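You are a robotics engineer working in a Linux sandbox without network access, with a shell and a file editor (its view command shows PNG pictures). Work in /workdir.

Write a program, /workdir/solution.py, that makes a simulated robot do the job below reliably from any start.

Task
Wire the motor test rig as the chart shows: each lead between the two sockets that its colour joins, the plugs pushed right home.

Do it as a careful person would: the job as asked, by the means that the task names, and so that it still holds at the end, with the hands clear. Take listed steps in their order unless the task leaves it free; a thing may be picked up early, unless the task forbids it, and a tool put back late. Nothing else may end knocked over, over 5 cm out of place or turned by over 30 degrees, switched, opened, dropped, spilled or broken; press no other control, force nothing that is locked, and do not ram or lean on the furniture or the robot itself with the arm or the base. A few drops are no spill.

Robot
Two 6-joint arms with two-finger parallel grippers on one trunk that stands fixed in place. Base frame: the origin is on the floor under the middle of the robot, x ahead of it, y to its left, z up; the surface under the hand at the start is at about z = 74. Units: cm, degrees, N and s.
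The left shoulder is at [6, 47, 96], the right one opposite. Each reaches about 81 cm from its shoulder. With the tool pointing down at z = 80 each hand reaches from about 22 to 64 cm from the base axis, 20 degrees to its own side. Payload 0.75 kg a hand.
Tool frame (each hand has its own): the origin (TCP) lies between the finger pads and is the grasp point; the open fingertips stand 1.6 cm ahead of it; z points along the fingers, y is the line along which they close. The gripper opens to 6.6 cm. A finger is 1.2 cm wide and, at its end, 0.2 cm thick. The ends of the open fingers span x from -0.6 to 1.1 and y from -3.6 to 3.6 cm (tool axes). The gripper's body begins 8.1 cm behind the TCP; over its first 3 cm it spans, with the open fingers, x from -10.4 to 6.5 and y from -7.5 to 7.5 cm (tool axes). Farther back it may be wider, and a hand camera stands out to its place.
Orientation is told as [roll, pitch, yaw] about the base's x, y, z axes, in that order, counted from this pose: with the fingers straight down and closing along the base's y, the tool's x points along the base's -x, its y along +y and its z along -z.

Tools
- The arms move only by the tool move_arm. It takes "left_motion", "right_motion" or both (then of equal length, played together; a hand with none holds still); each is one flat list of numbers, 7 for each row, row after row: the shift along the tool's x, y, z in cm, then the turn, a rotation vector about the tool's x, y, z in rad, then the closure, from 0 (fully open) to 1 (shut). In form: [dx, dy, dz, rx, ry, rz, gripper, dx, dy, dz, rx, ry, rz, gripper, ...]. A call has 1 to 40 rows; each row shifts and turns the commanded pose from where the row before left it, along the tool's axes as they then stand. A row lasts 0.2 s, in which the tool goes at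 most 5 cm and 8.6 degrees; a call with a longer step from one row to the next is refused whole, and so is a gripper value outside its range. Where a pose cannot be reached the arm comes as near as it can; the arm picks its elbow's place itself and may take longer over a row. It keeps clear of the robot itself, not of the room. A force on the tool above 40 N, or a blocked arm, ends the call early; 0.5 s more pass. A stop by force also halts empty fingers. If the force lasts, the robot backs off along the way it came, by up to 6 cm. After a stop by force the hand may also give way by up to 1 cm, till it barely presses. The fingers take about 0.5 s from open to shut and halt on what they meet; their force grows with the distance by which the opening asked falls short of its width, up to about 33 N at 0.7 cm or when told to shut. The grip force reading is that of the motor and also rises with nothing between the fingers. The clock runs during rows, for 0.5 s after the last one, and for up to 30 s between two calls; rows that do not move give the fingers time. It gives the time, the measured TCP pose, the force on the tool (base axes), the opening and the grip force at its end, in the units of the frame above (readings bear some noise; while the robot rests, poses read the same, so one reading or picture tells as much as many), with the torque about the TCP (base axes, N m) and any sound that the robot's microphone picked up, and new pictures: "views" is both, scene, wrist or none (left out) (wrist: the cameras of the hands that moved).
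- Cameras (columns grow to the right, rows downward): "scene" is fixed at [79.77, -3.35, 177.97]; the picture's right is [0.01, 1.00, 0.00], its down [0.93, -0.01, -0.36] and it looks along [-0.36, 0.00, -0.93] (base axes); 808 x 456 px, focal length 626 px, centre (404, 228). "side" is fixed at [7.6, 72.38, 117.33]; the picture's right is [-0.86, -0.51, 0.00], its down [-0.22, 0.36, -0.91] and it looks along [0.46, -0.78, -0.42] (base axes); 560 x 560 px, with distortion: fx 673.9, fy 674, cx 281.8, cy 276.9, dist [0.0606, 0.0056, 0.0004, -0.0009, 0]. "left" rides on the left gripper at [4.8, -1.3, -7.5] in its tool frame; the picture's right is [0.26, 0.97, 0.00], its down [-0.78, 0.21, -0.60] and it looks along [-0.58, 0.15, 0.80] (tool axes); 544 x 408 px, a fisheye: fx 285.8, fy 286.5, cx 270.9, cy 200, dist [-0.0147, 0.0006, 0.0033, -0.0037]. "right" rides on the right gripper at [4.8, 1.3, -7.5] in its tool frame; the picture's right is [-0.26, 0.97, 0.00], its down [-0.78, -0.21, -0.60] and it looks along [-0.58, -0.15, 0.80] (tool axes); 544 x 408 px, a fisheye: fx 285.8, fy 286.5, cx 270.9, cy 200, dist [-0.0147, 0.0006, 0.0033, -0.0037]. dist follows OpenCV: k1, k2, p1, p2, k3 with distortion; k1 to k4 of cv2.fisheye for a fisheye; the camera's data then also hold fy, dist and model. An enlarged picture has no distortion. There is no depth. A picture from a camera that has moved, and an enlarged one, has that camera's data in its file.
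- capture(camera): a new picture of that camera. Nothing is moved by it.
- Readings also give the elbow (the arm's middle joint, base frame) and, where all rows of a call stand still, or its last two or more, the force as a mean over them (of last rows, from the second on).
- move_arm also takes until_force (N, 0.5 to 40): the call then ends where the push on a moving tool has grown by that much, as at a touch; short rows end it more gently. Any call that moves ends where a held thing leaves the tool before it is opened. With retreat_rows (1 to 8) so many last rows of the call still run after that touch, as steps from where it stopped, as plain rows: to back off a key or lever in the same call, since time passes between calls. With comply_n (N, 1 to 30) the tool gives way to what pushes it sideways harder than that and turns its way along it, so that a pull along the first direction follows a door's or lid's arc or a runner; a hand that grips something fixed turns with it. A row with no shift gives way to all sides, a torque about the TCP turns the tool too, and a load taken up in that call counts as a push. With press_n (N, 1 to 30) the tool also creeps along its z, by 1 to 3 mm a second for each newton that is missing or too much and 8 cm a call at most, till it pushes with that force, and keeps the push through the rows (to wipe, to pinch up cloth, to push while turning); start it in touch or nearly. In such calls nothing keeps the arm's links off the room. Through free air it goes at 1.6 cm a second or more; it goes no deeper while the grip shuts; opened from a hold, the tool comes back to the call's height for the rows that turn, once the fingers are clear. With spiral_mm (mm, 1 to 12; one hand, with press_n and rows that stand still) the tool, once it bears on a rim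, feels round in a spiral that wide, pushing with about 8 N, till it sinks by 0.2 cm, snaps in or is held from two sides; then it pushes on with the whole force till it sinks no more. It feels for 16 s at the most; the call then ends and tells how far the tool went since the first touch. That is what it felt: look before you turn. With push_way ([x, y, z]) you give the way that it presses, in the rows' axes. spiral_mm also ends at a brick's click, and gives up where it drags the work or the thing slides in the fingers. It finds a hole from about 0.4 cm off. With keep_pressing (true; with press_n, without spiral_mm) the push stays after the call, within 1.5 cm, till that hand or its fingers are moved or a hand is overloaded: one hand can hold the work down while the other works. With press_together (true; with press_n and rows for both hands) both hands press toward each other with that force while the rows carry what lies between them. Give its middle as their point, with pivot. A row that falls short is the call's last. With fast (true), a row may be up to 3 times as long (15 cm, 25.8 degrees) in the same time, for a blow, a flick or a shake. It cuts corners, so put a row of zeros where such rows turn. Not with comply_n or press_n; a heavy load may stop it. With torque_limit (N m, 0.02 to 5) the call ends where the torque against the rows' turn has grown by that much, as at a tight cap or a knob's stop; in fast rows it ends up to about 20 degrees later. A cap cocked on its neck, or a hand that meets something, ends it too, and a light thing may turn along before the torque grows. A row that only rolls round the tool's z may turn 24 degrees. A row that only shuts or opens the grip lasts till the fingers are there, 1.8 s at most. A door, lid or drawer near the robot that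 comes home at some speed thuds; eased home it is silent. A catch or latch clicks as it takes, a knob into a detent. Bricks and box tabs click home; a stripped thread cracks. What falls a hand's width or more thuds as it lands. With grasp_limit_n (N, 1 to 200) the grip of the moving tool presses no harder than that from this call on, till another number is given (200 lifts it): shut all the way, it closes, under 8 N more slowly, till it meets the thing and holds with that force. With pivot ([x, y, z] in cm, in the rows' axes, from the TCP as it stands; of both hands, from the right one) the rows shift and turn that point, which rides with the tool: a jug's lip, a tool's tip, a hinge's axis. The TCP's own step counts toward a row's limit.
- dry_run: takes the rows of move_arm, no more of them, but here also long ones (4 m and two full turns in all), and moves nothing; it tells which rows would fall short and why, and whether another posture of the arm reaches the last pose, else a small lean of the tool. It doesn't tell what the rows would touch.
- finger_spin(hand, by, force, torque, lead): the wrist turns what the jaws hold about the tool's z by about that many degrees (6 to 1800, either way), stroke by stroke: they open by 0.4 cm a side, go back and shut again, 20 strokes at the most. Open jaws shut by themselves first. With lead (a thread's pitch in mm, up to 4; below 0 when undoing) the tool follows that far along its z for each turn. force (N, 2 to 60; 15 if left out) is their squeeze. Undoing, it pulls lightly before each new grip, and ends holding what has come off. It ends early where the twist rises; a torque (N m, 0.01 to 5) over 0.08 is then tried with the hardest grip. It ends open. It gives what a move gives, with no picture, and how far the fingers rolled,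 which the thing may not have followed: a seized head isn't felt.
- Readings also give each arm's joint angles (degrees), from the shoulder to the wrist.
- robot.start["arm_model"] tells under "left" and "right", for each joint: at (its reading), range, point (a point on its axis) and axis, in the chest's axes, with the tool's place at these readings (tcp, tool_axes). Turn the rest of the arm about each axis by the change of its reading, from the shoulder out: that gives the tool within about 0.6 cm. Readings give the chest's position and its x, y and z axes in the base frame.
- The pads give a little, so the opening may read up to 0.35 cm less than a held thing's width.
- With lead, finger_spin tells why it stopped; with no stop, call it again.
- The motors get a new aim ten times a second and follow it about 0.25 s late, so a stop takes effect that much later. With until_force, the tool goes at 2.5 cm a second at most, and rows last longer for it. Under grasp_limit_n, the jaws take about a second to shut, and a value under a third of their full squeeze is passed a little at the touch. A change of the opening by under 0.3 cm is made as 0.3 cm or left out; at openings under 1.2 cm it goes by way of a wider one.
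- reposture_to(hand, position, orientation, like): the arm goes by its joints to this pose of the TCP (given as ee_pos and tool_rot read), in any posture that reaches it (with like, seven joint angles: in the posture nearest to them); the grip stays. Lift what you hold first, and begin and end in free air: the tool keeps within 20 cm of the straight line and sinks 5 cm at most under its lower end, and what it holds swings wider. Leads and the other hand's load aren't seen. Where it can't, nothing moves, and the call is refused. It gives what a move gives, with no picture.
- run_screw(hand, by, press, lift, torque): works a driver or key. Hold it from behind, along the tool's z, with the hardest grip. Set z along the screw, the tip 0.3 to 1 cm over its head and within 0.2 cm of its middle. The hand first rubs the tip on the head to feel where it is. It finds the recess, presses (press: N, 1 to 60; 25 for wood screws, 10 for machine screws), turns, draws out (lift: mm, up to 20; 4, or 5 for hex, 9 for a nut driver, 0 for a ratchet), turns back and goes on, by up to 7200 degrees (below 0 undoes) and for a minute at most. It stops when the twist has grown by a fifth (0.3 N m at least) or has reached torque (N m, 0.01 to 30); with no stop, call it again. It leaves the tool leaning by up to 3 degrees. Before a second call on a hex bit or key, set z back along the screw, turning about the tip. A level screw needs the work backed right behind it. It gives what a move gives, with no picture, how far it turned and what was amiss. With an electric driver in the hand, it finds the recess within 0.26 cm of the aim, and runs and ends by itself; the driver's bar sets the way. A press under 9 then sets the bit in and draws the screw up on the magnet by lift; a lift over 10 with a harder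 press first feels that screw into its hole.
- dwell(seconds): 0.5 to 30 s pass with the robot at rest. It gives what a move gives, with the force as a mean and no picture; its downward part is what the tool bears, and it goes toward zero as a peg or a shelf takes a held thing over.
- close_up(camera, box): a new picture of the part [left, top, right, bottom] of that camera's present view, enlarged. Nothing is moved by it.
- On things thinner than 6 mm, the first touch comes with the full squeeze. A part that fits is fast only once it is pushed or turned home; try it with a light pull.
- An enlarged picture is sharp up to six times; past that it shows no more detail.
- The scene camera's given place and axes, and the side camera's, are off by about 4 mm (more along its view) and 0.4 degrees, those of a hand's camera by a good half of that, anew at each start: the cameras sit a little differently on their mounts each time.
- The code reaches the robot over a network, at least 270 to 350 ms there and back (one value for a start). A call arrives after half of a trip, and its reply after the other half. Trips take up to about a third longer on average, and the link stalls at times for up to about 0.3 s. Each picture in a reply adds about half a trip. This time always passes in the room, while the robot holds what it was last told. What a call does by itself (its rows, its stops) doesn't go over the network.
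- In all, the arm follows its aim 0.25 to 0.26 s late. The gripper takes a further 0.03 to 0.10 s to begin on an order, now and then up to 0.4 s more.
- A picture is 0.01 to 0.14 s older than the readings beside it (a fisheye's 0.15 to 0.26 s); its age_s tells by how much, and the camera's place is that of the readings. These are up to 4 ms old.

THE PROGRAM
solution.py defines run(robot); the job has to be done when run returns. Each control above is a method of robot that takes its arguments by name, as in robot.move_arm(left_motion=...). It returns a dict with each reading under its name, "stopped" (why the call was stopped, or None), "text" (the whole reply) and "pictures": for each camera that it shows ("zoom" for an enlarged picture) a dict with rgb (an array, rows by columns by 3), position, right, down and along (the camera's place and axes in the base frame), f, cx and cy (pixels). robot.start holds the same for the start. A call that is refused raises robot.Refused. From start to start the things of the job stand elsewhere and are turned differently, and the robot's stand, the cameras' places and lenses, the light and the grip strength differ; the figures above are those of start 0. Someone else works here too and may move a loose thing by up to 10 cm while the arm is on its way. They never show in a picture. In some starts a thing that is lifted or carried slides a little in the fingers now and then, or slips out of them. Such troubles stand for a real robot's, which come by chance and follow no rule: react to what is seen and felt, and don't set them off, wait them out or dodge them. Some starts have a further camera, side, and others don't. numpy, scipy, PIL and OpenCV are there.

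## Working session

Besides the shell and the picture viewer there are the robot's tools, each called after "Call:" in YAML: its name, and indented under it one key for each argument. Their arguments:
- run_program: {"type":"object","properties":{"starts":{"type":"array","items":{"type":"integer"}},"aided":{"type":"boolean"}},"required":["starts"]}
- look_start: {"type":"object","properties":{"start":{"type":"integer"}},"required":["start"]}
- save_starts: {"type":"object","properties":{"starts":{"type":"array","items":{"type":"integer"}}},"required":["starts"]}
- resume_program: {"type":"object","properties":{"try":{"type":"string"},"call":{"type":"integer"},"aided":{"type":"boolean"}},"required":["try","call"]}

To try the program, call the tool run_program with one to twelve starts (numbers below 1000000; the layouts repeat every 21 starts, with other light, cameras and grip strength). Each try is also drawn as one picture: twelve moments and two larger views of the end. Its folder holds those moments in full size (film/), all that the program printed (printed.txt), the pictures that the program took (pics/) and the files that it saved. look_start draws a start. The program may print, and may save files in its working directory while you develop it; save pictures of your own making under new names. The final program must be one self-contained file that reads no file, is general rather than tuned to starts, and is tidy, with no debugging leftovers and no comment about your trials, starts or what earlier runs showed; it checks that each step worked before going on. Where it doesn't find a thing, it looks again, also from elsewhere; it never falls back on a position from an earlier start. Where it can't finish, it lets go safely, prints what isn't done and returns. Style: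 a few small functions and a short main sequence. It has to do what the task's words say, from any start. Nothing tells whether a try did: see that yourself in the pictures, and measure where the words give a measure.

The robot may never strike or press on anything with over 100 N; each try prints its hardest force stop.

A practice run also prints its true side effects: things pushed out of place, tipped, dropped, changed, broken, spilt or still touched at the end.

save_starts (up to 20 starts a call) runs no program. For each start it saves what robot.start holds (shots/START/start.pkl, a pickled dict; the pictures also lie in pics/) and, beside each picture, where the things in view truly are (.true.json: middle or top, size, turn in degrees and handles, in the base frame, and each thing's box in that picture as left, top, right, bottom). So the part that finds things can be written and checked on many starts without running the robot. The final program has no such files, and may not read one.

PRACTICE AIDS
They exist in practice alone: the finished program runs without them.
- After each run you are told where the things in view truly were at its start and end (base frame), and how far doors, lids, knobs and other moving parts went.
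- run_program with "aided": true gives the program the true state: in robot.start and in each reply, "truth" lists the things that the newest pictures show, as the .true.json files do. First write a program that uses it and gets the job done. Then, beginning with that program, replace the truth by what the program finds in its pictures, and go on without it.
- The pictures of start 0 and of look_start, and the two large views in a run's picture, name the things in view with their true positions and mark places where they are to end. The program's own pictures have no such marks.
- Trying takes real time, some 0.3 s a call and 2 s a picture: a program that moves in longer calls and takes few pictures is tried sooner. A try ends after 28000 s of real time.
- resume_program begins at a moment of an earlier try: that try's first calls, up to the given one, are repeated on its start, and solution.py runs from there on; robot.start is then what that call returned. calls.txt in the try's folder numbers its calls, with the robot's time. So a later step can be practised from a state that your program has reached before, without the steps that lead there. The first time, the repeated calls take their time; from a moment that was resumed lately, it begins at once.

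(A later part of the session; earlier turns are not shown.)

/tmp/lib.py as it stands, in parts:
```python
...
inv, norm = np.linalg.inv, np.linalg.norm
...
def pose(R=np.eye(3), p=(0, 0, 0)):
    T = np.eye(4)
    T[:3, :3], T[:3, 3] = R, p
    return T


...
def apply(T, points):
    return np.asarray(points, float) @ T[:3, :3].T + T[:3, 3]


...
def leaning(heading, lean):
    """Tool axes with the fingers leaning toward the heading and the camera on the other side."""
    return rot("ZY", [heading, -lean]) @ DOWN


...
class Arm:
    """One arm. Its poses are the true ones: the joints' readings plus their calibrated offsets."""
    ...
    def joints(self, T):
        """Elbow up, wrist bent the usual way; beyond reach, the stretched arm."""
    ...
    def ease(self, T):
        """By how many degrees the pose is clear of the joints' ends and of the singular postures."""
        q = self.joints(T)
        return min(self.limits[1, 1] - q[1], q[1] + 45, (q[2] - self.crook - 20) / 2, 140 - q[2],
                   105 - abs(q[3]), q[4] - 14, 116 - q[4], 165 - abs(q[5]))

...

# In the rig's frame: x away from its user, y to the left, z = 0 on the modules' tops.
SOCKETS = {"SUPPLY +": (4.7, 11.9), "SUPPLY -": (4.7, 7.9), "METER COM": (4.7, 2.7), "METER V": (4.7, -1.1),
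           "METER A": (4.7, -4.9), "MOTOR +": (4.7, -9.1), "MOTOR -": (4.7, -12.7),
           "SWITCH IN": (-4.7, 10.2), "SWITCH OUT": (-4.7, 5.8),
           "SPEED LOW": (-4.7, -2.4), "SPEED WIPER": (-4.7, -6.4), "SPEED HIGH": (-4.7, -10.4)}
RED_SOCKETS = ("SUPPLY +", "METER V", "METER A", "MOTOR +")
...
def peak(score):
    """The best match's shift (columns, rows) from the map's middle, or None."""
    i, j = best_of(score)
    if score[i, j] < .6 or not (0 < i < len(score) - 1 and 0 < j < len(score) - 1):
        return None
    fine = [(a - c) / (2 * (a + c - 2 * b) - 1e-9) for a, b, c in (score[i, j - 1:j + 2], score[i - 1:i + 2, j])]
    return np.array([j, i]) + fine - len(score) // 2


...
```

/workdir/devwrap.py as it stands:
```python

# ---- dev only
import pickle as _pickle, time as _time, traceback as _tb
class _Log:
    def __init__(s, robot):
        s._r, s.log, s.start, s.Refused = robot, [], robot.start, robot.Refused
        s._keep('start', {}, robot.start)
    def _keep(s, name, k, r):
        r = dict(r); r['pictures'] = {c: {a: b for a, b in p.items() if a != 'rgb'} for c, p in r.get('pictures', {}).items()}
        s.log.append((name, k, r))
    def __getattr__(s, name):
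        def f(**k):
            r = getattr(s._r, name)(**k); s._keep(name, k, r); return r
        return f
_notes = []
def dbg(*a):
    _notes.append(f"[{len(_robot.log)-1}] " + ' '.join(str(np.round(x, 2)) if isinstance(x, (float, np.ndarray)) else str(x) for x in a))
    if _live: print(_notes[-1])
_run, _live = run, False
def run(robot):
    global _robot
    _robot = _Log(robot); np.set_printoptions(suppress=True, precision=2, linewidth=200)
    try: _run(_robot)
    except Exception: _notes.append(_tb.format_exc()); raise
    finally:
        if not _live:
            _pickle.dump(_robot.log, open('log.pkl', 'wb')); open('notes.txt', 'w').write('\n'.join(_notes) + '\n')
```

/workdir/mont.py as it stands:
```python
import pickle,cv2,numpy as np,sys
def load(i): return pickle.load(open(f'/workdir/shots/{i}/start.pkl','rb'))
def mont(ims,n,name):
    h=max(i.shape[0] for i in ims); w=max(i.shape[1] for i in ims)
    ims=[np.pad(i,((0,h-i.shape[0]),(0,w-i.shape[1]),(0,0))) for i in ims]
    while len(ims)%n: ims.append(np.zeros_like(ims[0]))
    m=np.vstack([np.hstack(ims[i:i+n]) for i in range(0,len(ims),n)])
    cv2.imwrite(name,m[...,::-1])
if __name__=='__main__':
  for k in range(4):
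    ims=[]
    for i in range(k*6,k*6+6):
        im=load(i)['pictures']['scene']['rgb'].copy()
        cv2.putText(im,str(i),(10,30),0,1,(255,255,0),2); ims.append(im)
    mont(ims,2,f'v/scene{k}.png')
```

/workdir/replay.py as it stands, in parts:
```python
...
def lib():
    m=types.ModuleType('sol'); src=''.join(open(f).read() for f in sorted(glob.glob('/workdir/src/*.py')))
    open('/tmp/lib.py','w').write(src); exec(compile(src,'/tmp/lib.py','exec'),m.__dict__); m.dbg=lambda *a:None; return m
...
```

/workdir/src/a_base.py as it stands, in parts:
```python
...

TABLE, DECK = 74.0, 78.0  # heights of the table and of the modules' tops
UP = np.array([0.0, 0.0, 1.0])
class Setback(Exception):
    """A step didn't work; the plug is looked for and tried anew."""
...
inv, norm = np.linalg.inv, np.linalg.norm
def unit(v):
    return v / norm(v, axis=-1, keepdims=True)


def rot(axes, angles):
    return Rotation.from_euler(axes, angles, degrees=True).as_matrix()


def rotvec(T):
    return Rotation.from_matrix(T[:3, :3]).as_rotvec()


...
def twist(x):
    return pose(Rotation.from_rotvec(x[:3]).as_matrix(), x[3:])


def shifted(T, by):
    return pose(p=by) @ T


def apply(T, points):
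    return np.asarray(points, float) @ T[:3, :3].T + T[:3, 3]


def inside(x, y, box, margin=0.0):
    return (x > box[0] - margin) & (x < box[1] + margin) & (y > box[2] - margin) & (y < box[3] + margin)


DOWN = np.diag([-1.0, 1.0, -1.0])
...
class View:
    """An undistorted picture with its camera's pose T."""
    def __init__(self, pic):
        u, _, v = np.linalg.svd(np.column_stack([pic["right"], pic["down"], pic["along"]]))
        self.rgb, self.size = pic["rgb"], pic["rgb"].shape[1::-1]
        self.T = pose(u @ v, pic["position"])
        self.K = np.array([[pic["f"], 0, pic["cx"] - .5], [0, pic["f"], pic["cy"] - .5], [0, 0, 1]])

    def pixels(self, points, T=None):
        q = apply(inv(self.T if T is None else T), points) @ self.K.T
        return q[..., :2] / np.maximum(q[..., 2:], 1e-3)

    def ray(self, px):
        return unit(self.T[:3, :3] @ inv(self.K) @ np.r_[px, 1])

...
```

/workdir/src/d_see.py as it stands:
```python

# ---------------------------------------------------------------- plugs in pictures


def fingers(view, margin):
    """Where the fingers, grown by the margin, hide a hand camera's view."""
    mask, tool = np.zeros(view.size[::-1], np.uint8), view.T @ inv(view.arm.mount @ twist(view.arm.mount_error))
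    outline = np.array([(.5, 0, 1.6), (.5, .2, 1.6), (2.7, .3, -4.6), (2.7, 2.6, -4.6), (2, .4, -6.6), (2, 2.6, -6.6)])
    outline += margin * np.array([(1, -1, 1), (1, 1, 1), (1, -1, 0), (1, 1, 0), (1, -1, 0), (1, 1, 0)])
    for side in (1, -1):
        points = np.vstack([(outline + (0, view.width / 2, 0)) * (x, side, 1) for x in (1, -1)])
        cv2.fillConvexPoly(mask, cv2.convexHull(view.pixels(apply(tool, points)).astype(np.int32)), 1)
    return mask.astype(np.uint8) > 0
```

View /workdir/v/m.png

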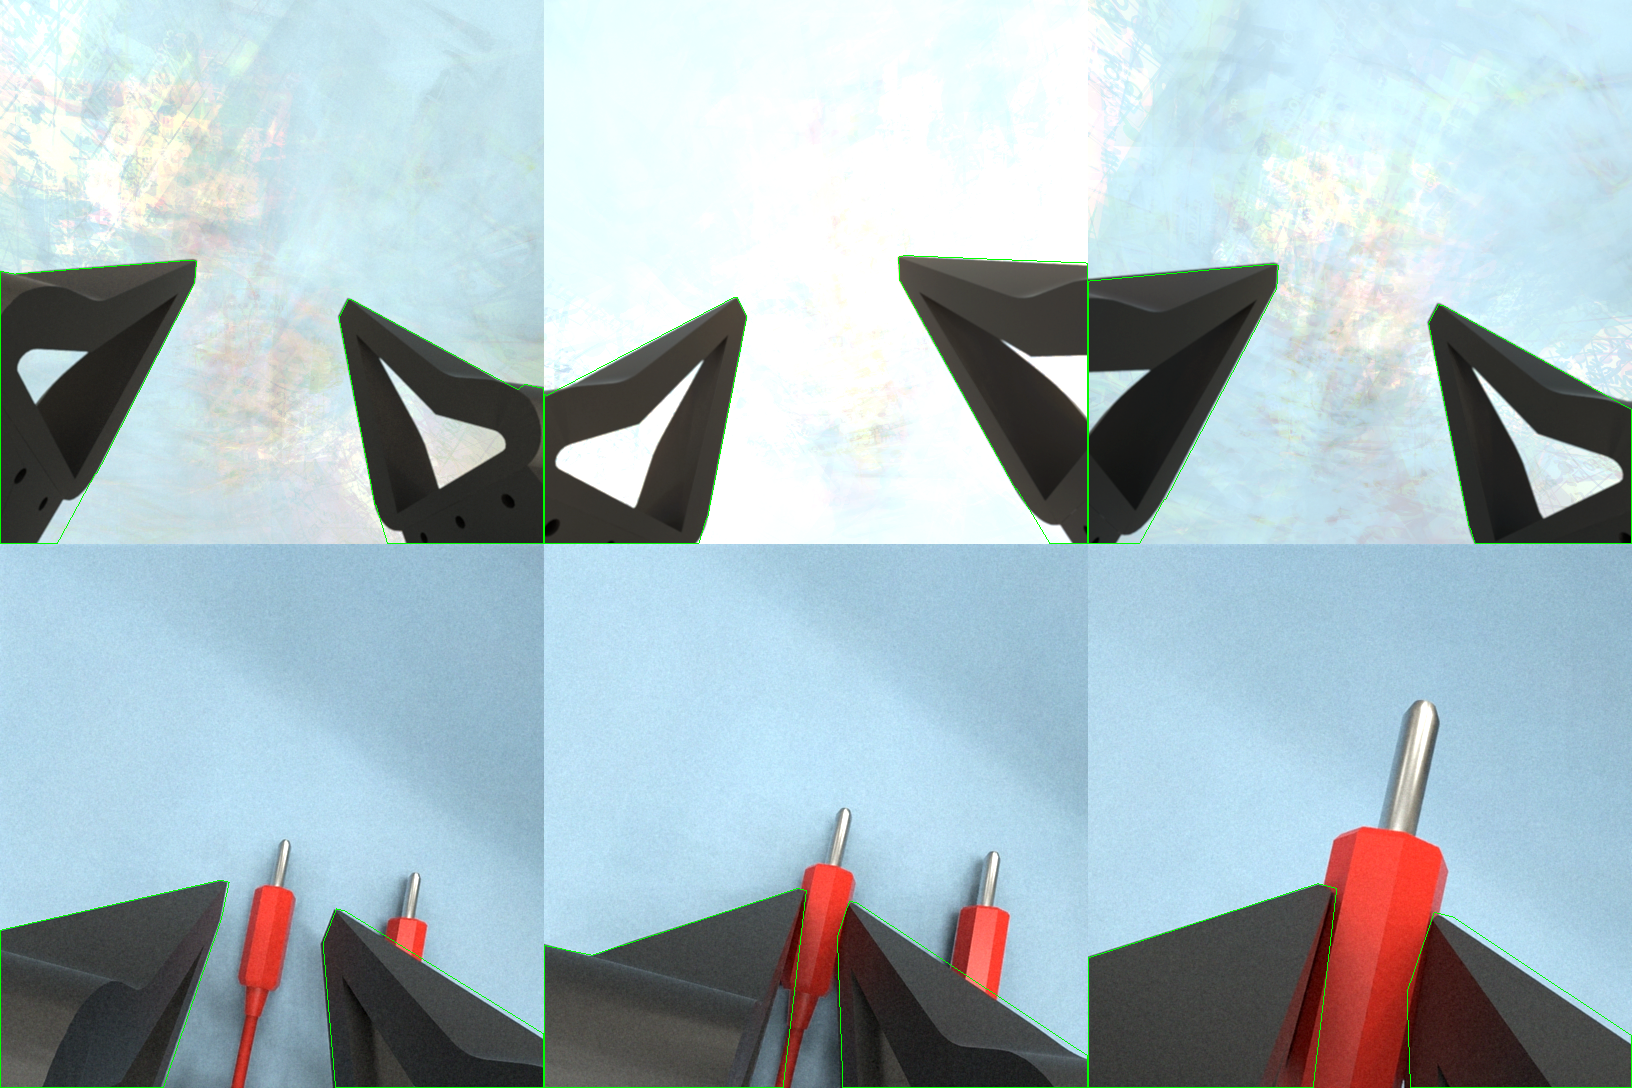

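```bash
cd /workdir && cat > t15.py <<'EOF'
from replay import *
from mont import mont, load as ld
m=lib()
class R: start=ld(0)
arms=[m.Arm(R,h) for h in('left','right')]
st=R.start['pictures']['left']
FING=[np.array([(-.12,0,1.6),(.87,0,1.6),(-.12,.2,1.6),(.87,.2,1.6),(-2.2,.55,-5),(1.9,.45,-5),(2.3,3,-5)]),np.array([(x,y,z) for x in(-2.3,2.9) for y in(.65,6) for z in(-6.6,-4.8)])]
def fish(T,P):
    q=m.apply(m.inv(T),P); r=np.hypot(q[...,0],q[...,1]); th=np.arctan2(r,q[...,2])
    return np.stack([271+286*th*q[...,0]/r,200+286*th*q[...,1]/r],-1)
def fmask(arm,w):
    M=np.zeros((408,544),np.uint8)
    rng=np.random.default_rng(0)
    for H in FING:
        for sd in(1,-1):
            W=rng.dirichlet([.15]*len(H),60000)
            p=fish(arm.mount,(W@H+(0,w/2,0))*(1,sd,1)).astype(int); ok=(p>=0).all(1)&(p<(544,408)).all(1); M[p[ok,1],p[ok,0]]=1
    return cv2.dilate(M,np.ones((7,7)))
x,y=np.mgrid[75:15:-.25,65:-65:-.25]; P=np.dstack([x,y,0*x+74.5])
ims=[]
for w,pos,hd,ln in ((6.6,(28,26,112),0,5),(0,(28,26,112),0,5),(6.6,(30,26,114),0,10),(0,(30,26,114),0,12),(6.6,(34,26,112),0,5),(0,(32,26,116),-10,10)):
    im=np.zeros(x.shape+(3,),np.uint8)
    for k,arm in enumerate(arms):
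        T=m.pose(m.leaning(hd*arm.sign,ln),np.array(pos)*(1,arm.sign,1)); 
        if k==0: print(pos,arm.joints(T),arm.ease(T))
        p=fish(T@arm.mount,P).astype(int); ok=(p>=0).all(-1)&(p<(544,408)).all(-1); M=fmask(arm,w)
        ok[ok]=M[p[ok][:,1],p[ok][:,0]]==0
        im[...,k]=ok*(120+60*((p[...,0]//100+p[...,1]//100)%2))
    cv2.rectangle(im,((65-50)*4,(75-63)*4),((65+50)*4,(75-25)*4),(255,255,255))
    ims.append(im)
mont(ims,2,'v/m.png')
EOF
python3 t15.py
```

```text
(28, 26, 112) [-46.04 -11.85  91.66   3.62  96.7  -45.51] 19.303688453368267
(28, 26, 112) [-46.04 -11.85  91.66   3.62  96.7  -45.51] 19.303688453368267
(30, 26, 114) [-45.66 -10.79  87.15   7.18  96.57 -44.4 ] 19.434056355354016
(30, 26, 114) [-46.63 -11.74  88.36   8.73  95.02 -45.23] 20.98065368102057
(34, 26, 112) [-38.67  -3.4   82.67   3.14  96.82 -38.19] 19.183309351948694
(32, 26, 116) [-42.1   -7.72  79.99   5.36  99.19 -30.85] 16.811947780984198
```

View /workdir/v/m.png

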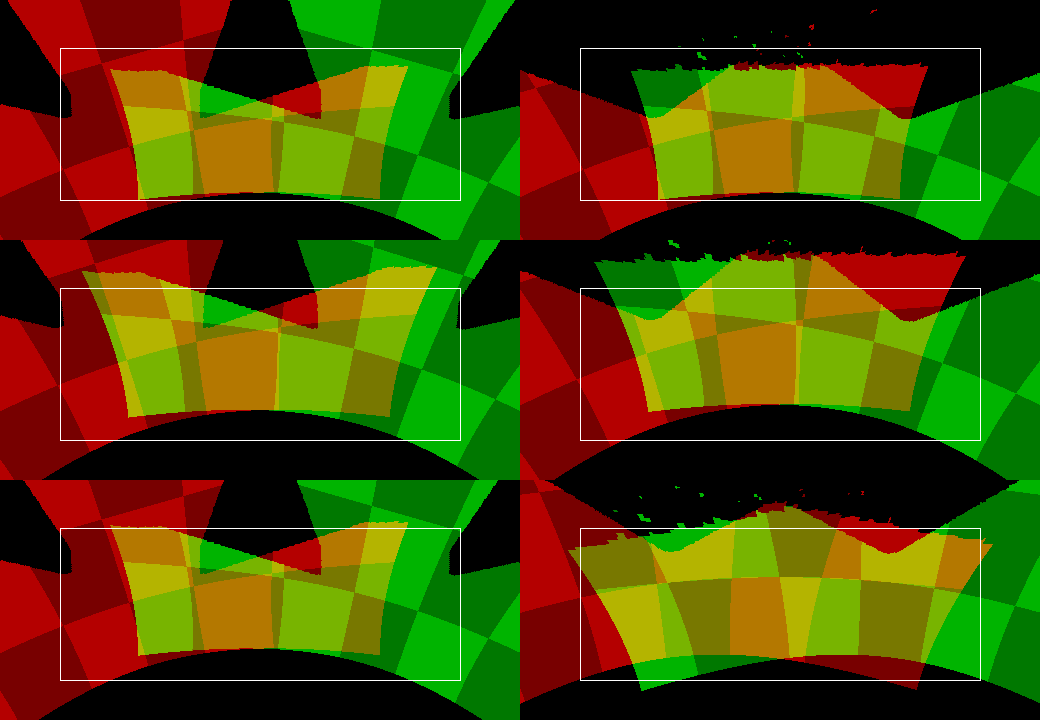

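```bash
cd /workdir && mkdir -p old && cp -r src old/src1 && mv e[1-7].py e_survey.py t[1-9].py t1[0-5].py old/ && python3 - <<'EOF'
s=open('src/a_base.py').read()
s=s.replace("TABLE, DECK = 74.0, 78.0  # heights of the table and of the modules' tops","TABLE, DECK, HIGH = 74.0, 78.15, 90.0  # heights of the table, of the modules' tops and of travel")
s=s[:s.index("    def ray(self, px):")]+'''    def on_plane(self, px, plane):
        """The x and y at which the pixels' rays meet the plane."""
        q = np.c_[px, np.ones(len(px))] @ inv(self.homography(plane)).T
        return q[:, :2] / q[:, 2:]

    def homography(self, plane):
        return self.K @ (inv(self.T) @ plane)[:3, [0, 1, 3]]

    def sample(self, image, points):
        """The image's values where a grid of points shows; 0 outside the picture."""
        return cv2.remap(image, np.float32(self.pixels(points)), None, cv2.INTER_LINEAR)

    def cover(self, solids):
        """Where convex solids, given by their corners, show."""
        mask = np.zeros(self.rgb.shape[:2], np.uint8)
        for corners in solids:
            hull = cv2.convexHull(np.int32(np.clip(self.pixels(corners), -9999, 9999) * 8))
            cv2.fillConvexPoly(mask, hull, 1, shift=3)
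        return mask > 0


def grid(scale, box):
    """The x and y of the pixels of a top view, at so many pixels per cm."""
    return np.mgrid[box[0]:box[1]:1 / scale, box[2]:box[3]:1 / scale]


def correlate(image, patch, mask):
    score = cv2.matchTemplate(image, patch, cv2.TM_CCOEFF_NORMED, mask=np.uint8(mask))
    return np.where(np.abs(score) <= 1, score, 0)


def best_of(score):
    return np.unravel_index(np.argmax(score), score.shape)


def disc(radius):
    return cv2.getStructuringElement(cv2.MORPH_ELLIPSE, (2 * round(radius) + 1,) * 2)
'''
s=s.replace('''        self.rgb, self.size = pic["rgb"], pic["rgb"].shape[1::-1]
        self.T = pose(u @ v, pic["position"])
''','''        self.rgb, self.T = pic["rgb"], pose(u @ v, pic["position"])
''')
open('src/a_base.py','w').write(s)
EOF
cat > src/b_arm.py <<'EOF'


# ---------------------------------------------------------------- the arms

WRIST_AXES = rot("Y", -90) @ DOWN
WIDE, AHEAD, NEAR, HELD = (70, 0, 474, 330), (105, 0, 437, 190), (130, 0, 410, 240), (191, 95, 351, 255)  # in pictures
FINGERTIP = [(x, y, 1.6) for x in (-.12, .87) for y in (0, .2)]
FINGER = [*FINGERTIP, (-2.2, .55, -5), (1.9, .45, -5), (-2.2, 3, -5), (2.3, 3, -5)]
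KNUCKLE = list(itertools.product((-2.3, 2.9), (.65, 3.4), (-6.6, -4.8)))
PALM = [list(itertools.product((-2, 2), (-7.5, 7.5), (-8.1, -11))),
        [(x, y, z) for x, z in ((5.4, -6.7), (6.2, -7.9), (0, -9)) for y in (-3.3, 3.3)],  # camera
        [(x, y, z) for x, z in ((-9.7, -9.3), (-11.1, -11.6), (0, -9)) for y in (-3.3, 3.3)]]  # bracket


def jaws(width, parts=(FINGER, KNUCKLE)):
    """The corners of the fingers' parts, in the tool's frame."""
    return [(np.array(part) + (0, width / 2, 0)) * (1, side, 1) for part in parts for side in (1, -1)]


class Arm:
    """One arm. Its poses are the true ones: those of the joints' readings plus their calibrated offsets."""

    def __init__(self, robot, side):
        self.robot, self.side, self.sign = robot, side, 1 if side == "left" else -1
        model = robot.start["arm_model"][side]
        shoulder, elbow, wrist, tcp = np.array([*(model["point"][i] for i in (1, 3, 5)), model["tcp"]])
        self.shoulder = shoulder + robot.start["chest position"]
        self.links = norm([elbow - shoulder, wrist - elbow, tcp - wrist], axis=1)
        self.crook = np.degrees(np.arccos(unit(elbow - shoulder)[2])) - model["at"][1]
        self.shoulder_end = model["range"][1][1]
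        self.offsets, self.mount_error, self.grip = np.zeros(6), np.zeros(6), 0.0
        self.take_in(robot.start)
        self.aim = self.reading
        self.mount = inv(self.reading) @ View(robot.start["pictures"][side]).T

    def take_in(self, reply):
        self.reading = pose(rot("xyz", reply[self.side + "_tool_rot"]) @ DOWN, reply[self.side + "_ee_pos"])
        self.width = reply[self.side + "_gripper_width"]

    def forward(self, q):
        upper, fore = rot("ZY", [[q[0], q[1] + self.crook - 90], [q[0], q[1] + q[2] - 90]])
        R = fore @ rot("XYX", q[3:]) @ WRIST_AXES
        return pose(R, self.shoulder + self.links @ [upper[:, 0], fore[:, 0], R[:, 2]])

    def joints(self, T):
        """Elbow up, wrist bent the usual way; beyond reach, the all but stretched arm."""
        upper, fore, hand = self.links
        w = T[:3, 3] - hand * T[:3, 2] - self.shoulder
        r = min(norm(w), upper + fore - .3)
        a, b = np.degrees(np.arccos([(upper ** 2 + r * r - fore ** 2) / (2 * upper * r),
                                     (fore ** 2 + r * r - upper ** 2) / (2 * fore * r)]))
        heading, rise = np.degrees([np.arctan2(w[1], w[0]), np.arcsin(unit(w)[2])])
        M = rot("ZY", [heading, b - rise]).T @ T[:3, :3] @ WRIST_AXES.T
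        wrist = np.arctan2(M[1, 0], -M[2, 0]), np.arccos(np.clip(M[0, 0], -1, 1)), np.arctan2(M[0, 1], M[0, 2])
        return np.r_[heading, 90 - rise - a - self.crook, a + b + self.crook, np.degrees(wrist)]

    def ease(self, T):
        """By how many degrees the pose is clear of the joints' ends and of the singular postures."""
        q = self.joints(T) - self.offsets
        return min(self.shoulder_end - q[1], q[1] + 45, (q[2] - self.crook - 20) / 2, 140 - q[2],
                   105 - abs(q[3]), q[4] - 14, 116 - q[4], 165 - abs(q[5]))

    @property
    def tool(self):
        return self.forward(self.joints(self.reading) + self.offsets)

    def camera(self, q):
        return self.forward(q + self.offsets) @ self.mount @ twist(self.mount_error)

    def play(self, path, rest=0, **options):
        """Runs the commanded pose along the path, then holds it for so many rows."""
        steps = [inv(a) @ b for a, b in zip([self.aim] + path, path)] + [np.eye(4)] * rest
        self.aim = path[-1] if path else self.aim
        for first in range(0, len(steps), 40):
            rows = [float(v) for s in steps[first:first + 40] for v in (*s[:3, 3], *rotvec(s), self.grip)]
            reply = self.robot.move_arm(**{self.side + "_motion": rows}, **options)
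            self.take_in(reply)
            if options: dbg(self.side, options, reply["stopped"], [l for l in reply["text"].split("\n") if ":" not in l[:20] or l[:4] not in ("left", "righ", "ches")], (self.reading - self.aim)[:3, 3], reply[self.side + "_wrist_force"])
            if reply["stopped"] or "out of reach" in reply["text"]:
                self.aim = self.reading
                if not options:
                    raise Setback(reply["stopped"] or "the arm fell short")
        return reply

    def line(self, goal, step):
        """A straight path of commanded poses."""
        turn, shift = rotvec(inv(self.aim) @ goal), goal[:3, 3] - self.aim[:3, 3]
        n = int(max(norm(shift) / step, norm(turn) / .12)) + 1
        return [shifted(self.aim @ twist(np.r_[turn * t, 0, 0, 0]), shift * t) for t in np.arange(1, n + 1) / n]

    def sweep(self, q0, q1, floor=0):
        """A path on which all joints turn evenly, raised where it dips under the floor."""
        n = int(np.abs(q1 - q0).max() / 9) + 1
        while True:
            path = [raised(self.forward(q), floor) for q in np.linspace(q0, q1, n + 1)]
            steps = [inv(a) @ b for a, b in zip(path, path[1:])]
            excess = max(max(norm(s[:3, 3]) / 3.5, norm(rotvec(s)) / .14) for s in steps)
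            if excess <= 1:
                return path[1:]
            n = int(n * excess) + 1

    def travel(self, goal, rest=1):
        """Goes up, across and down to the goal."""
        here, there = self.joints(self.aim), self.joints(goal) - self.offsets
        over_here, over_there = (self.joints(raised(self.forward(q), HIGH)) for q in (here, there))
        floor = min(self.forward(over_here)[2, 3], self.forward(over_there)[2, 3], HIGH)
        self.play(self.sweep(here, over_here) + self.sweep(over_here, over_there, floor)
                  + self.sweep(over_there, there), rest)

    def nudge(self, by, step=1.5):
        self.play(self.line(shifted(self.aim, by), step))

    def settle(self, goal, within, point=(0, 0, 0)):
        """Goes straight to the goal; works against the joints' friction till the tool's point is there."""
        for attempt in range(6):
            if attempt < 2 and norm(rotvec(inv(self.tool) @ goal)) > .015:
                self.play(self.line(self.aim @ inv(self.tool) @ goal, 1.5))
                continue
            miss = apply(goal, point) - apply(self.tool, point)
            if norm(miss * (1, 1, .4)) < within:
                break
            self.nudge(miss)
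        dbg("settle", attempt, apply(goal, point) - apply(self.tool, point), np.degrees(rotvec(goal @ inv(self.tool))))

    def press_down(self, force, **options):
        return self.play([], 2, press_n=force, push_way=(-self.tool[2, :3]).tolist(), **options)

    def open_to(self, width, rest=0):
        """Sets the opening; without rows of rest, it changes during the next move."""
        self.grip = float(np.clip(1 - width / 6.6, 0, 1))
        if rest:
            self.play([], rest)

    def look(self, box):
        view = View(self.robot.close_up(camera=self.side, box=list(box))["pictures"]["zoom"])
        view.arm, view.q, view.width = self, self.joints(view.T @ inv(self.mount)), self.width
        view.T = self.camera(view.q)
        return view

    def look_at(self, target, heading, lean, distance, box):
        """Points the fingers at the target, or as near to it as they can, and takes a picture."""
        R, homeward = leaning(heading, lean), unit((self.shoulder - target) * (1, 1, 0))
        goals = [pose(R, target - distance * R[:, 2] + shift * homeward) for shift in range(25)]
        self.travel(max(goals, key=lambda goal: min(self.ease(goal), 4)), 2)
        return self.look(box)

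    def park(self, lean=22):
        self.open_to(6.6)
        self.travel(pose(leaning(0, lean), (27 + .33 * lean, 25 * self.sign, 113)), 2)


def hidden(view, margin):
    """Where the fingers, grown by about the margin, hide a hand camera's view."""
    tool = view.T @ inv(view.arm.mount @ twist(view.arm.mount_error))
    mask = view.cover(apply(tool, part) for part in jaws(view.width))
    return cv2.dilate(np.uint8(mask), disc(margin * view.K[0, 0] / 10)) > 0
EOF
python3 - <<'EOF'
s=open('/workdir/src/a_base.py').read()
s=s.replace('''def apply(T, points):''','''def raised(T, height):
    return shifted(T, max(height - T[2, 3], 0) * UP)


def apply(T, points):''')
open('/workdir/src/a_base.py','w').write(s)
EOF
cat > src/c_rig.py <<'EOF'


# ---------------------------------------------------------------- the rig

# In the rig's frame: x away from its user, y to the left, z = 0 on the modules' tops.
SOCKETS = {"SUPPLY +": (4.7, 11.9), "SUPPLY -": (4.7, 7.9), "METER COM": (4.7, 2.7), "METER V": (4.7, -1.1),
           "METER A": (4.7, -4.9), "MOTOR +": (4.7, -9.1), "MOTOR -": (4.7, -12.7),
           "SWITCH IN": (-4.7, 10.2), "SWITCH OUT": (-4.7, 5.8),
           "SPEED LOW": (-4.7, -2.4), "SPEED WIPER": (-4.7, -6.4), "SPEED HIGH": (-4.7, -10.4)}
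RED_SOCKETS = ("SUPPLY +", "METER V", "METER A", "MOTOR +")
BOARD = (-7.1, 12.2, -15.1, 15.1)  # boxes are (x from, x to, y from, y to)
MODULES = {(3.4, 11.6, 5.5, 14.2): (75, 110, 115), (3.4, 11.6, -6.9, 4.6): (215, 215, 200),
           (3.4, 11.6, -14.2, -7.7): (85, 85, 85), (-6.0, 1.5, 3.0, 12.9): (140, 140, 140),
           (-6.0, 1.5, -12.6, -0.2): (200, 190, 140)}  # with their colours
FITTINGS = {(-2.7, -0.7, 6.7, 9.3): .8, (-2.7, -0.7, -7.4, -5.4): 1.2,
            (6.8, 9.0, -13.7, -8.3): 2.0}  # rocker, knob and motor, with their heights


def drawn_face(x, y):
    """The rig's colours, seen from above."""
    face = np.full(x.shape + (3,), (110, 145, 165), np.uint8)
    face[inside(x, y, BOARD)] = 150, 120, 80
    for box, colour in MODULES.items():
        face[inside(x, y, box)] = colour
    for name, (sx, sy) in SOCKETS.items():
        r = np.hypot(x - sx, y - sy)
        face[r < .75] = (200, 70, 65) if name in RED_SOCKETS else 60
        face[r < .3] = 160
        face[r < .23] = 45
    return face


def search_rig(view):
    """The rig's rough pose, found by sliding its drawing over a top view."""
    x, y = grid(3, (6, 94, -44, 44))
    top, found = view.sample(view.rgb, np.dstack([x, y, 0 * x + DECK])), []
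    for yaw in range(-45, 46, 3):
        u, v = np.tensordot(rot("Z", -yaw)[:2, :2], grid(9, (-17, 17, -17, 17)), 1)
        score = correlate(top, cv2.blur(drawn_face(u, v), (3, 3))[::3, ::3], inside(u, v, BOARD)[::3, ::3])
        at = best_of(score)
        found.append((score[at], pose(rot("Z", yaw), (x[at] + 17, y[at] + 17, DECK))))
    return max(found, key=lambda f: f[0])


def peak(score):
    """The best match's shift (columns, rows) from the map's middle, or None."""
    i, j = best_of(score)
    if score[i, j] < .6 or not (0 < i < len(score) - 1 and 0 < j < len(score) - 1):
        return None
    fine = [(a - c) / (2 * (a + c - 2 * b) - 1e-9) for a, b, c in (score[i, j - 1:j + 2], score[i - 1:i + 2, j])]
    return np.array([j, i]) + fine - len(score) // 2


class Rig:
    """The rig's pose T, the plugs that stand in it, and the sightings of it that calibrate the arms."""

    def __init__(self, T, arms):
        self.T, self.rough, self.arms = T, T, arms
        self.sightings, self.plugged = [], {}

    def socket(self, name):
        return apply(self.T, (*SOCKETS[name], 0))

    def ground(self, points, margin=0.0):
        """The height of the table, the rig or a standing plug under each point."""
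        x, y, _ = np.moveaxis(apply(inv(self.T), points), -1, 0)
        blocks = [(BOARD, TABLE + 1), *((box, DECK) for box in MODULES),
                  *((box, DECK + height) for box, height in FITTINGS.items()),
                  *((np.repeat(SOCKETS[name], 2) + (-.6, .6, -.6, .6), DECK + 5.5) for name in self.plugged)]
        return np.max([np.where(inside(x, y, box, margin), top, TABLE) for box, top in blocks], 0)

    def match(self, view, reach):
        """For each socket in view, its name and how well its drawing matches at each shift."""
        rgb = np.pad(cv2.GaussianBlur(view.rgb, (0, 0), .7), ((reach, reach), (reach, reach), (0, 0)), "edge")
        for name, (sx, sy) in SOCKETS.items():
            px = view.pixels(self.socket(name) + [(a, b, 0) for a in (-1, 1) for b in (-1, 1)])
            (u0, v0), (u1, v1) = np.floor(px.min(0)).astype(int), np.ceil(px.max(0)).astype(int)
            if min(u0, v0) < 0 or max(u1, v1) > min(view.rgb.shape[:2]) or v1 - v0 < 8:
                continue
            v, u = np.mgrid[3 * v0:3 * v1, 3 * u0:3 * u1] / 3
            x, y = view.on_plane(np.c_[u.ravel(), v.ravel()], self.T).T.reshape(2, *u.shape)
            patch = cv2.GaussianBlur(drawn_face(x, y), (0, 0), 2.5)[::3, ::3]
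            window = rgb[v0:v1 + 2 * reach, u0:u1 + 2 * reach]
            yield name, correlate(window, patch, np.hypot(x - sx, y - sy)[::3, ::3] < 1.1)

    def sight(self, view, doubt):
        """Finds the sockets in a view whose pose is off by about doubt degrees; notes and counts those that agree."""
        f, start, spread = view.K[0, 0], view.T, doubt * np.repeat([.01, .2], 3)
        maps = [score for _, score in self.match(view, int(f * np.radians(doubt)) + 5)]
        if not maps:
            return 0
        votes = sum(cv2.dilate(np.maximum(m, 0) ** 3, disc(5)) for m in maps)
        dv, du = np.array(best_of(cv2.GaussianBlur(votes, (0, 0), 3))) - len(votes) // 2
        x = np.array([dv / f, -du / f, 0, 0, 0, 0])
        for reach in (14, 5, 3):
            view.T = start @ twist(x)
            shifts = {name: peak(score) for name, score in self.match(view, reach)}
            names = np.array([name for name in shifts if shifts[name] is not None])
            if len(names) < 4:
                view.T = start
                return 0
            points = np.array([self.socket(name) for name in names])
            px = view.pixels(points) + [shifts[name] for name in names]
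            for width in (reach / 2, .6):
                x = least_squares(lambda x: np.r_[(view.pixels(points, start @ twist(x)) - px).ravel(), x / spread / 2],
                                  x, loss="cauchy", f_scale=width, x_scale=spread).x
        agree, view.T = norm(view.pixels(points, start @ twist(x)) - px, axis=1) < 1.5, start
        if agree.sum() >= 6:
            self.sightings.append((view, apply(inv(self.T), points[agree]), px[agree]))
        return agree.sum()

    def calibrate(self):
        """Fits the rig's pose, the joints' offsets and the cameras' mounts; gives the typical miss in pixels."""
        spread = np.r_[.03, 1, 1, np.tile(np.r_[1.5, .7, .7, 3, 3, 3, [.003] * 3, [.2] * 3], 2)]

        def misfit(x):
            self.T = self.rough @ twist(np.r_[0, 0, x[:3], 0])
            for arm, part in zip(self.arms, x[3:].reshape(2, 12)):
                arm.offsets, arm.mount_error = part[:6].copy(), part[6:].copy()
            misses = [view.pixels(apply(self.T, points), view.arm.camera(view.q)) - px
                      for view, points, px in self.sightings]
            return np.r_[np.vstack(misses).ravel(), x / spread]

        x = least_squares(misfit, 0 * spread, x_scale=5 * spread, loss="soft_l1", f_scale=2, ftol=1e-5).x
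        return np.median(np.abs(misfit(x)[:-len(x)]))


def survey(robot, arms):
    """Finds the rig and calibrates both arms on it."""
    score, T = search_rig(View(robot.start["pictures"]["scene"]))
    rig = Rig(T, arms)
    for arm in arms:
        arm.park()
    for arm in arms:
        for heading, lean in ((50, -15), (10, 5), (-10, 45), (-70, 45), (-60, 10), (-110, -5)):
            n = rig.sight(arm.look_at(T[:3, 3], heading * arm.sign, lean, 18, WIDE), 7)
            dbg(arm.side, heading, lean, n)
        arm.park()
    miss = rig.calibrate()
    dbg(score, miss, rig.T[:3, 3], arms[0].offsets, arms[0].mount_error, arms[1].offsets, arms[1].mount_error)
    return rig
EOF
rm src/d_see.py
cat > e8.py <<'EOF'


def run(robot):
    arms = [Arm(robot, s) for s in ("left", "right")]
    rig = survey(robot, arms)
    for arm in arms:
        arm.look_at(apply(rig.T, (24, 4, 7)), -20 * arm.sign, 62, 38, NEAR)
        for lean in (0, 22):
            arm.park(lean); arm.look(AHEAD)
EOF
cat > chk.py <<'EOF'
from replay import *
from mont import load as ld
m=lib()
class R: start=ld(0)
arms=[m.Arm(R,h) for h in('left','right')]
for s in (0,3,10,20): print(m.search_rig(m.View(ld(s)['pictures']['scene']))[1][:3,3], m.search_rig(m.View(ld(s)['pictures']['scene']))[0])
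arm=arms[0]
for y in (-15,-5,5,15):
  for tg,heading,lean,d in [((49.3,y,78),h,l,18) for h,l in ((50, -15), (10, 5), (-10, 45), (-70, 45), (-60, 10), (-110, -5))]+[((73,y+4,85),-20,62,38)]:
    tg=np.array(tg); Rm,hw=m.leaning(heading,lean),m.unit((arm.shoulder-tg)*(1,1,0))
    goals=[m.pose(Rm,tg-d*Rm[:,2]+s*hw) for s in range(25)]
    k=max(range(25),key=lambda k:min(arm.ease(goals[k]),4)); print(y,heading,lean,k,round(arm.ease(goals[k])),np.round(arm.joints(goals[k])))
for lean in (0,22): T=m.pose(m.leaning(0,lean),(27+.33*lean,25,113)); print(arm.joints(T),arm.ease(T))
EOF
python3 chk.py
```

```text
[ 50.33 -10.    78.15] 0.70125073
[49.   -5.33 78.15] 0.67856145
[49.    4.33 78.15] 0.6768763
[49.33 -5.67 78.15] 0.6882182
-15 50 -15 19 7 [-45.  43.  45. -15.  90. -95.]
-15 10 5 19 4 [-58.  45.  39.   5.  94. -68.]
-15 -10 45 2 5 [-74.  55.  41.  44.  67. -76.]
-15 -70 45 0 15 [-47.  36.  77. -35.  29.  48.]
-15 -60 10 14 5 [-54.  44.  42.  -1.  84.   6.]
-15 -110 -5 23 6 [-58.  43.  44.   4.  96.  52.]
-15 -20 62 0 28 [-65.  21.  88.  69.  42. -87.]
-5 50 -15 12 7 [-40.  43.  45. -15.  91. -90.]
-5 10 5 11 5 [-53.  44.  41.   4.  93. -63.]
-5 -10 45 0 23 [-70.  37.  76.  50.  53. -87.]
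-5 -70 45 0 14 [-38.  25.  97. -53.  28.  73.]
-5 -60 10 6 5 [-49.  45.  41.  -2.  84.  11.]
-5 -110 -5 15 7 [-53.  42.  45.   4.  96.  57.]
-5 -20 62 0 20 [-58.   6. 110.  78.  34. -95.]
5 50 -15 5 5 [-34.  45.  41. -15.  95. -85.]
5 10 5 4 7 [-47.  42.  45.   4.  90. -57.]
5 -10 45 0 29 [-66.  21. 104.  59.  43. -96.]
5 -70 45 0 19 [-26.  16. 111. -63.  33.  93.]
5 -60 10 0 9 [-42.  41.  49.  -3.  81.  18.]
5 -110 -5 7 6 [-47.  43.  43.   4.  96.  63.]
5 -20 62 0 10 [-47.  -8. 127.  85.  24. -98.]
15 50 -15 0 5 [-26.  45.  42. -15.  96. -77.]
15 10 5 0 14 [-39.  34.  59.   4.  83. -49.]
15 -10 45 0 16 [ -58.    8.  124.   68.   35. -103.]
15 -70 45 0 21 [-11.  12. 119. -63.  43. 105.]
15 -60 10 0 21 [-33.  26.  74.  -5.  71.  28.]
15 -110 -5 0 6 [-40.  43.  42.   5.  96.  71.]
15 -20 62 4 -5 [-31. -29. 145.  72.  10. -77.]
[-46.34  -9.13  86.81   0.   102.32 -46.34] 13.683430160716128
[-46.65  -9.94  90.48  15.89  84.19 -46.13] 29.624733603458495
```

```bash
cd /workdir && cat src/*.py e8.py devwrap.py > solution.py
```

```text
(no output)
```

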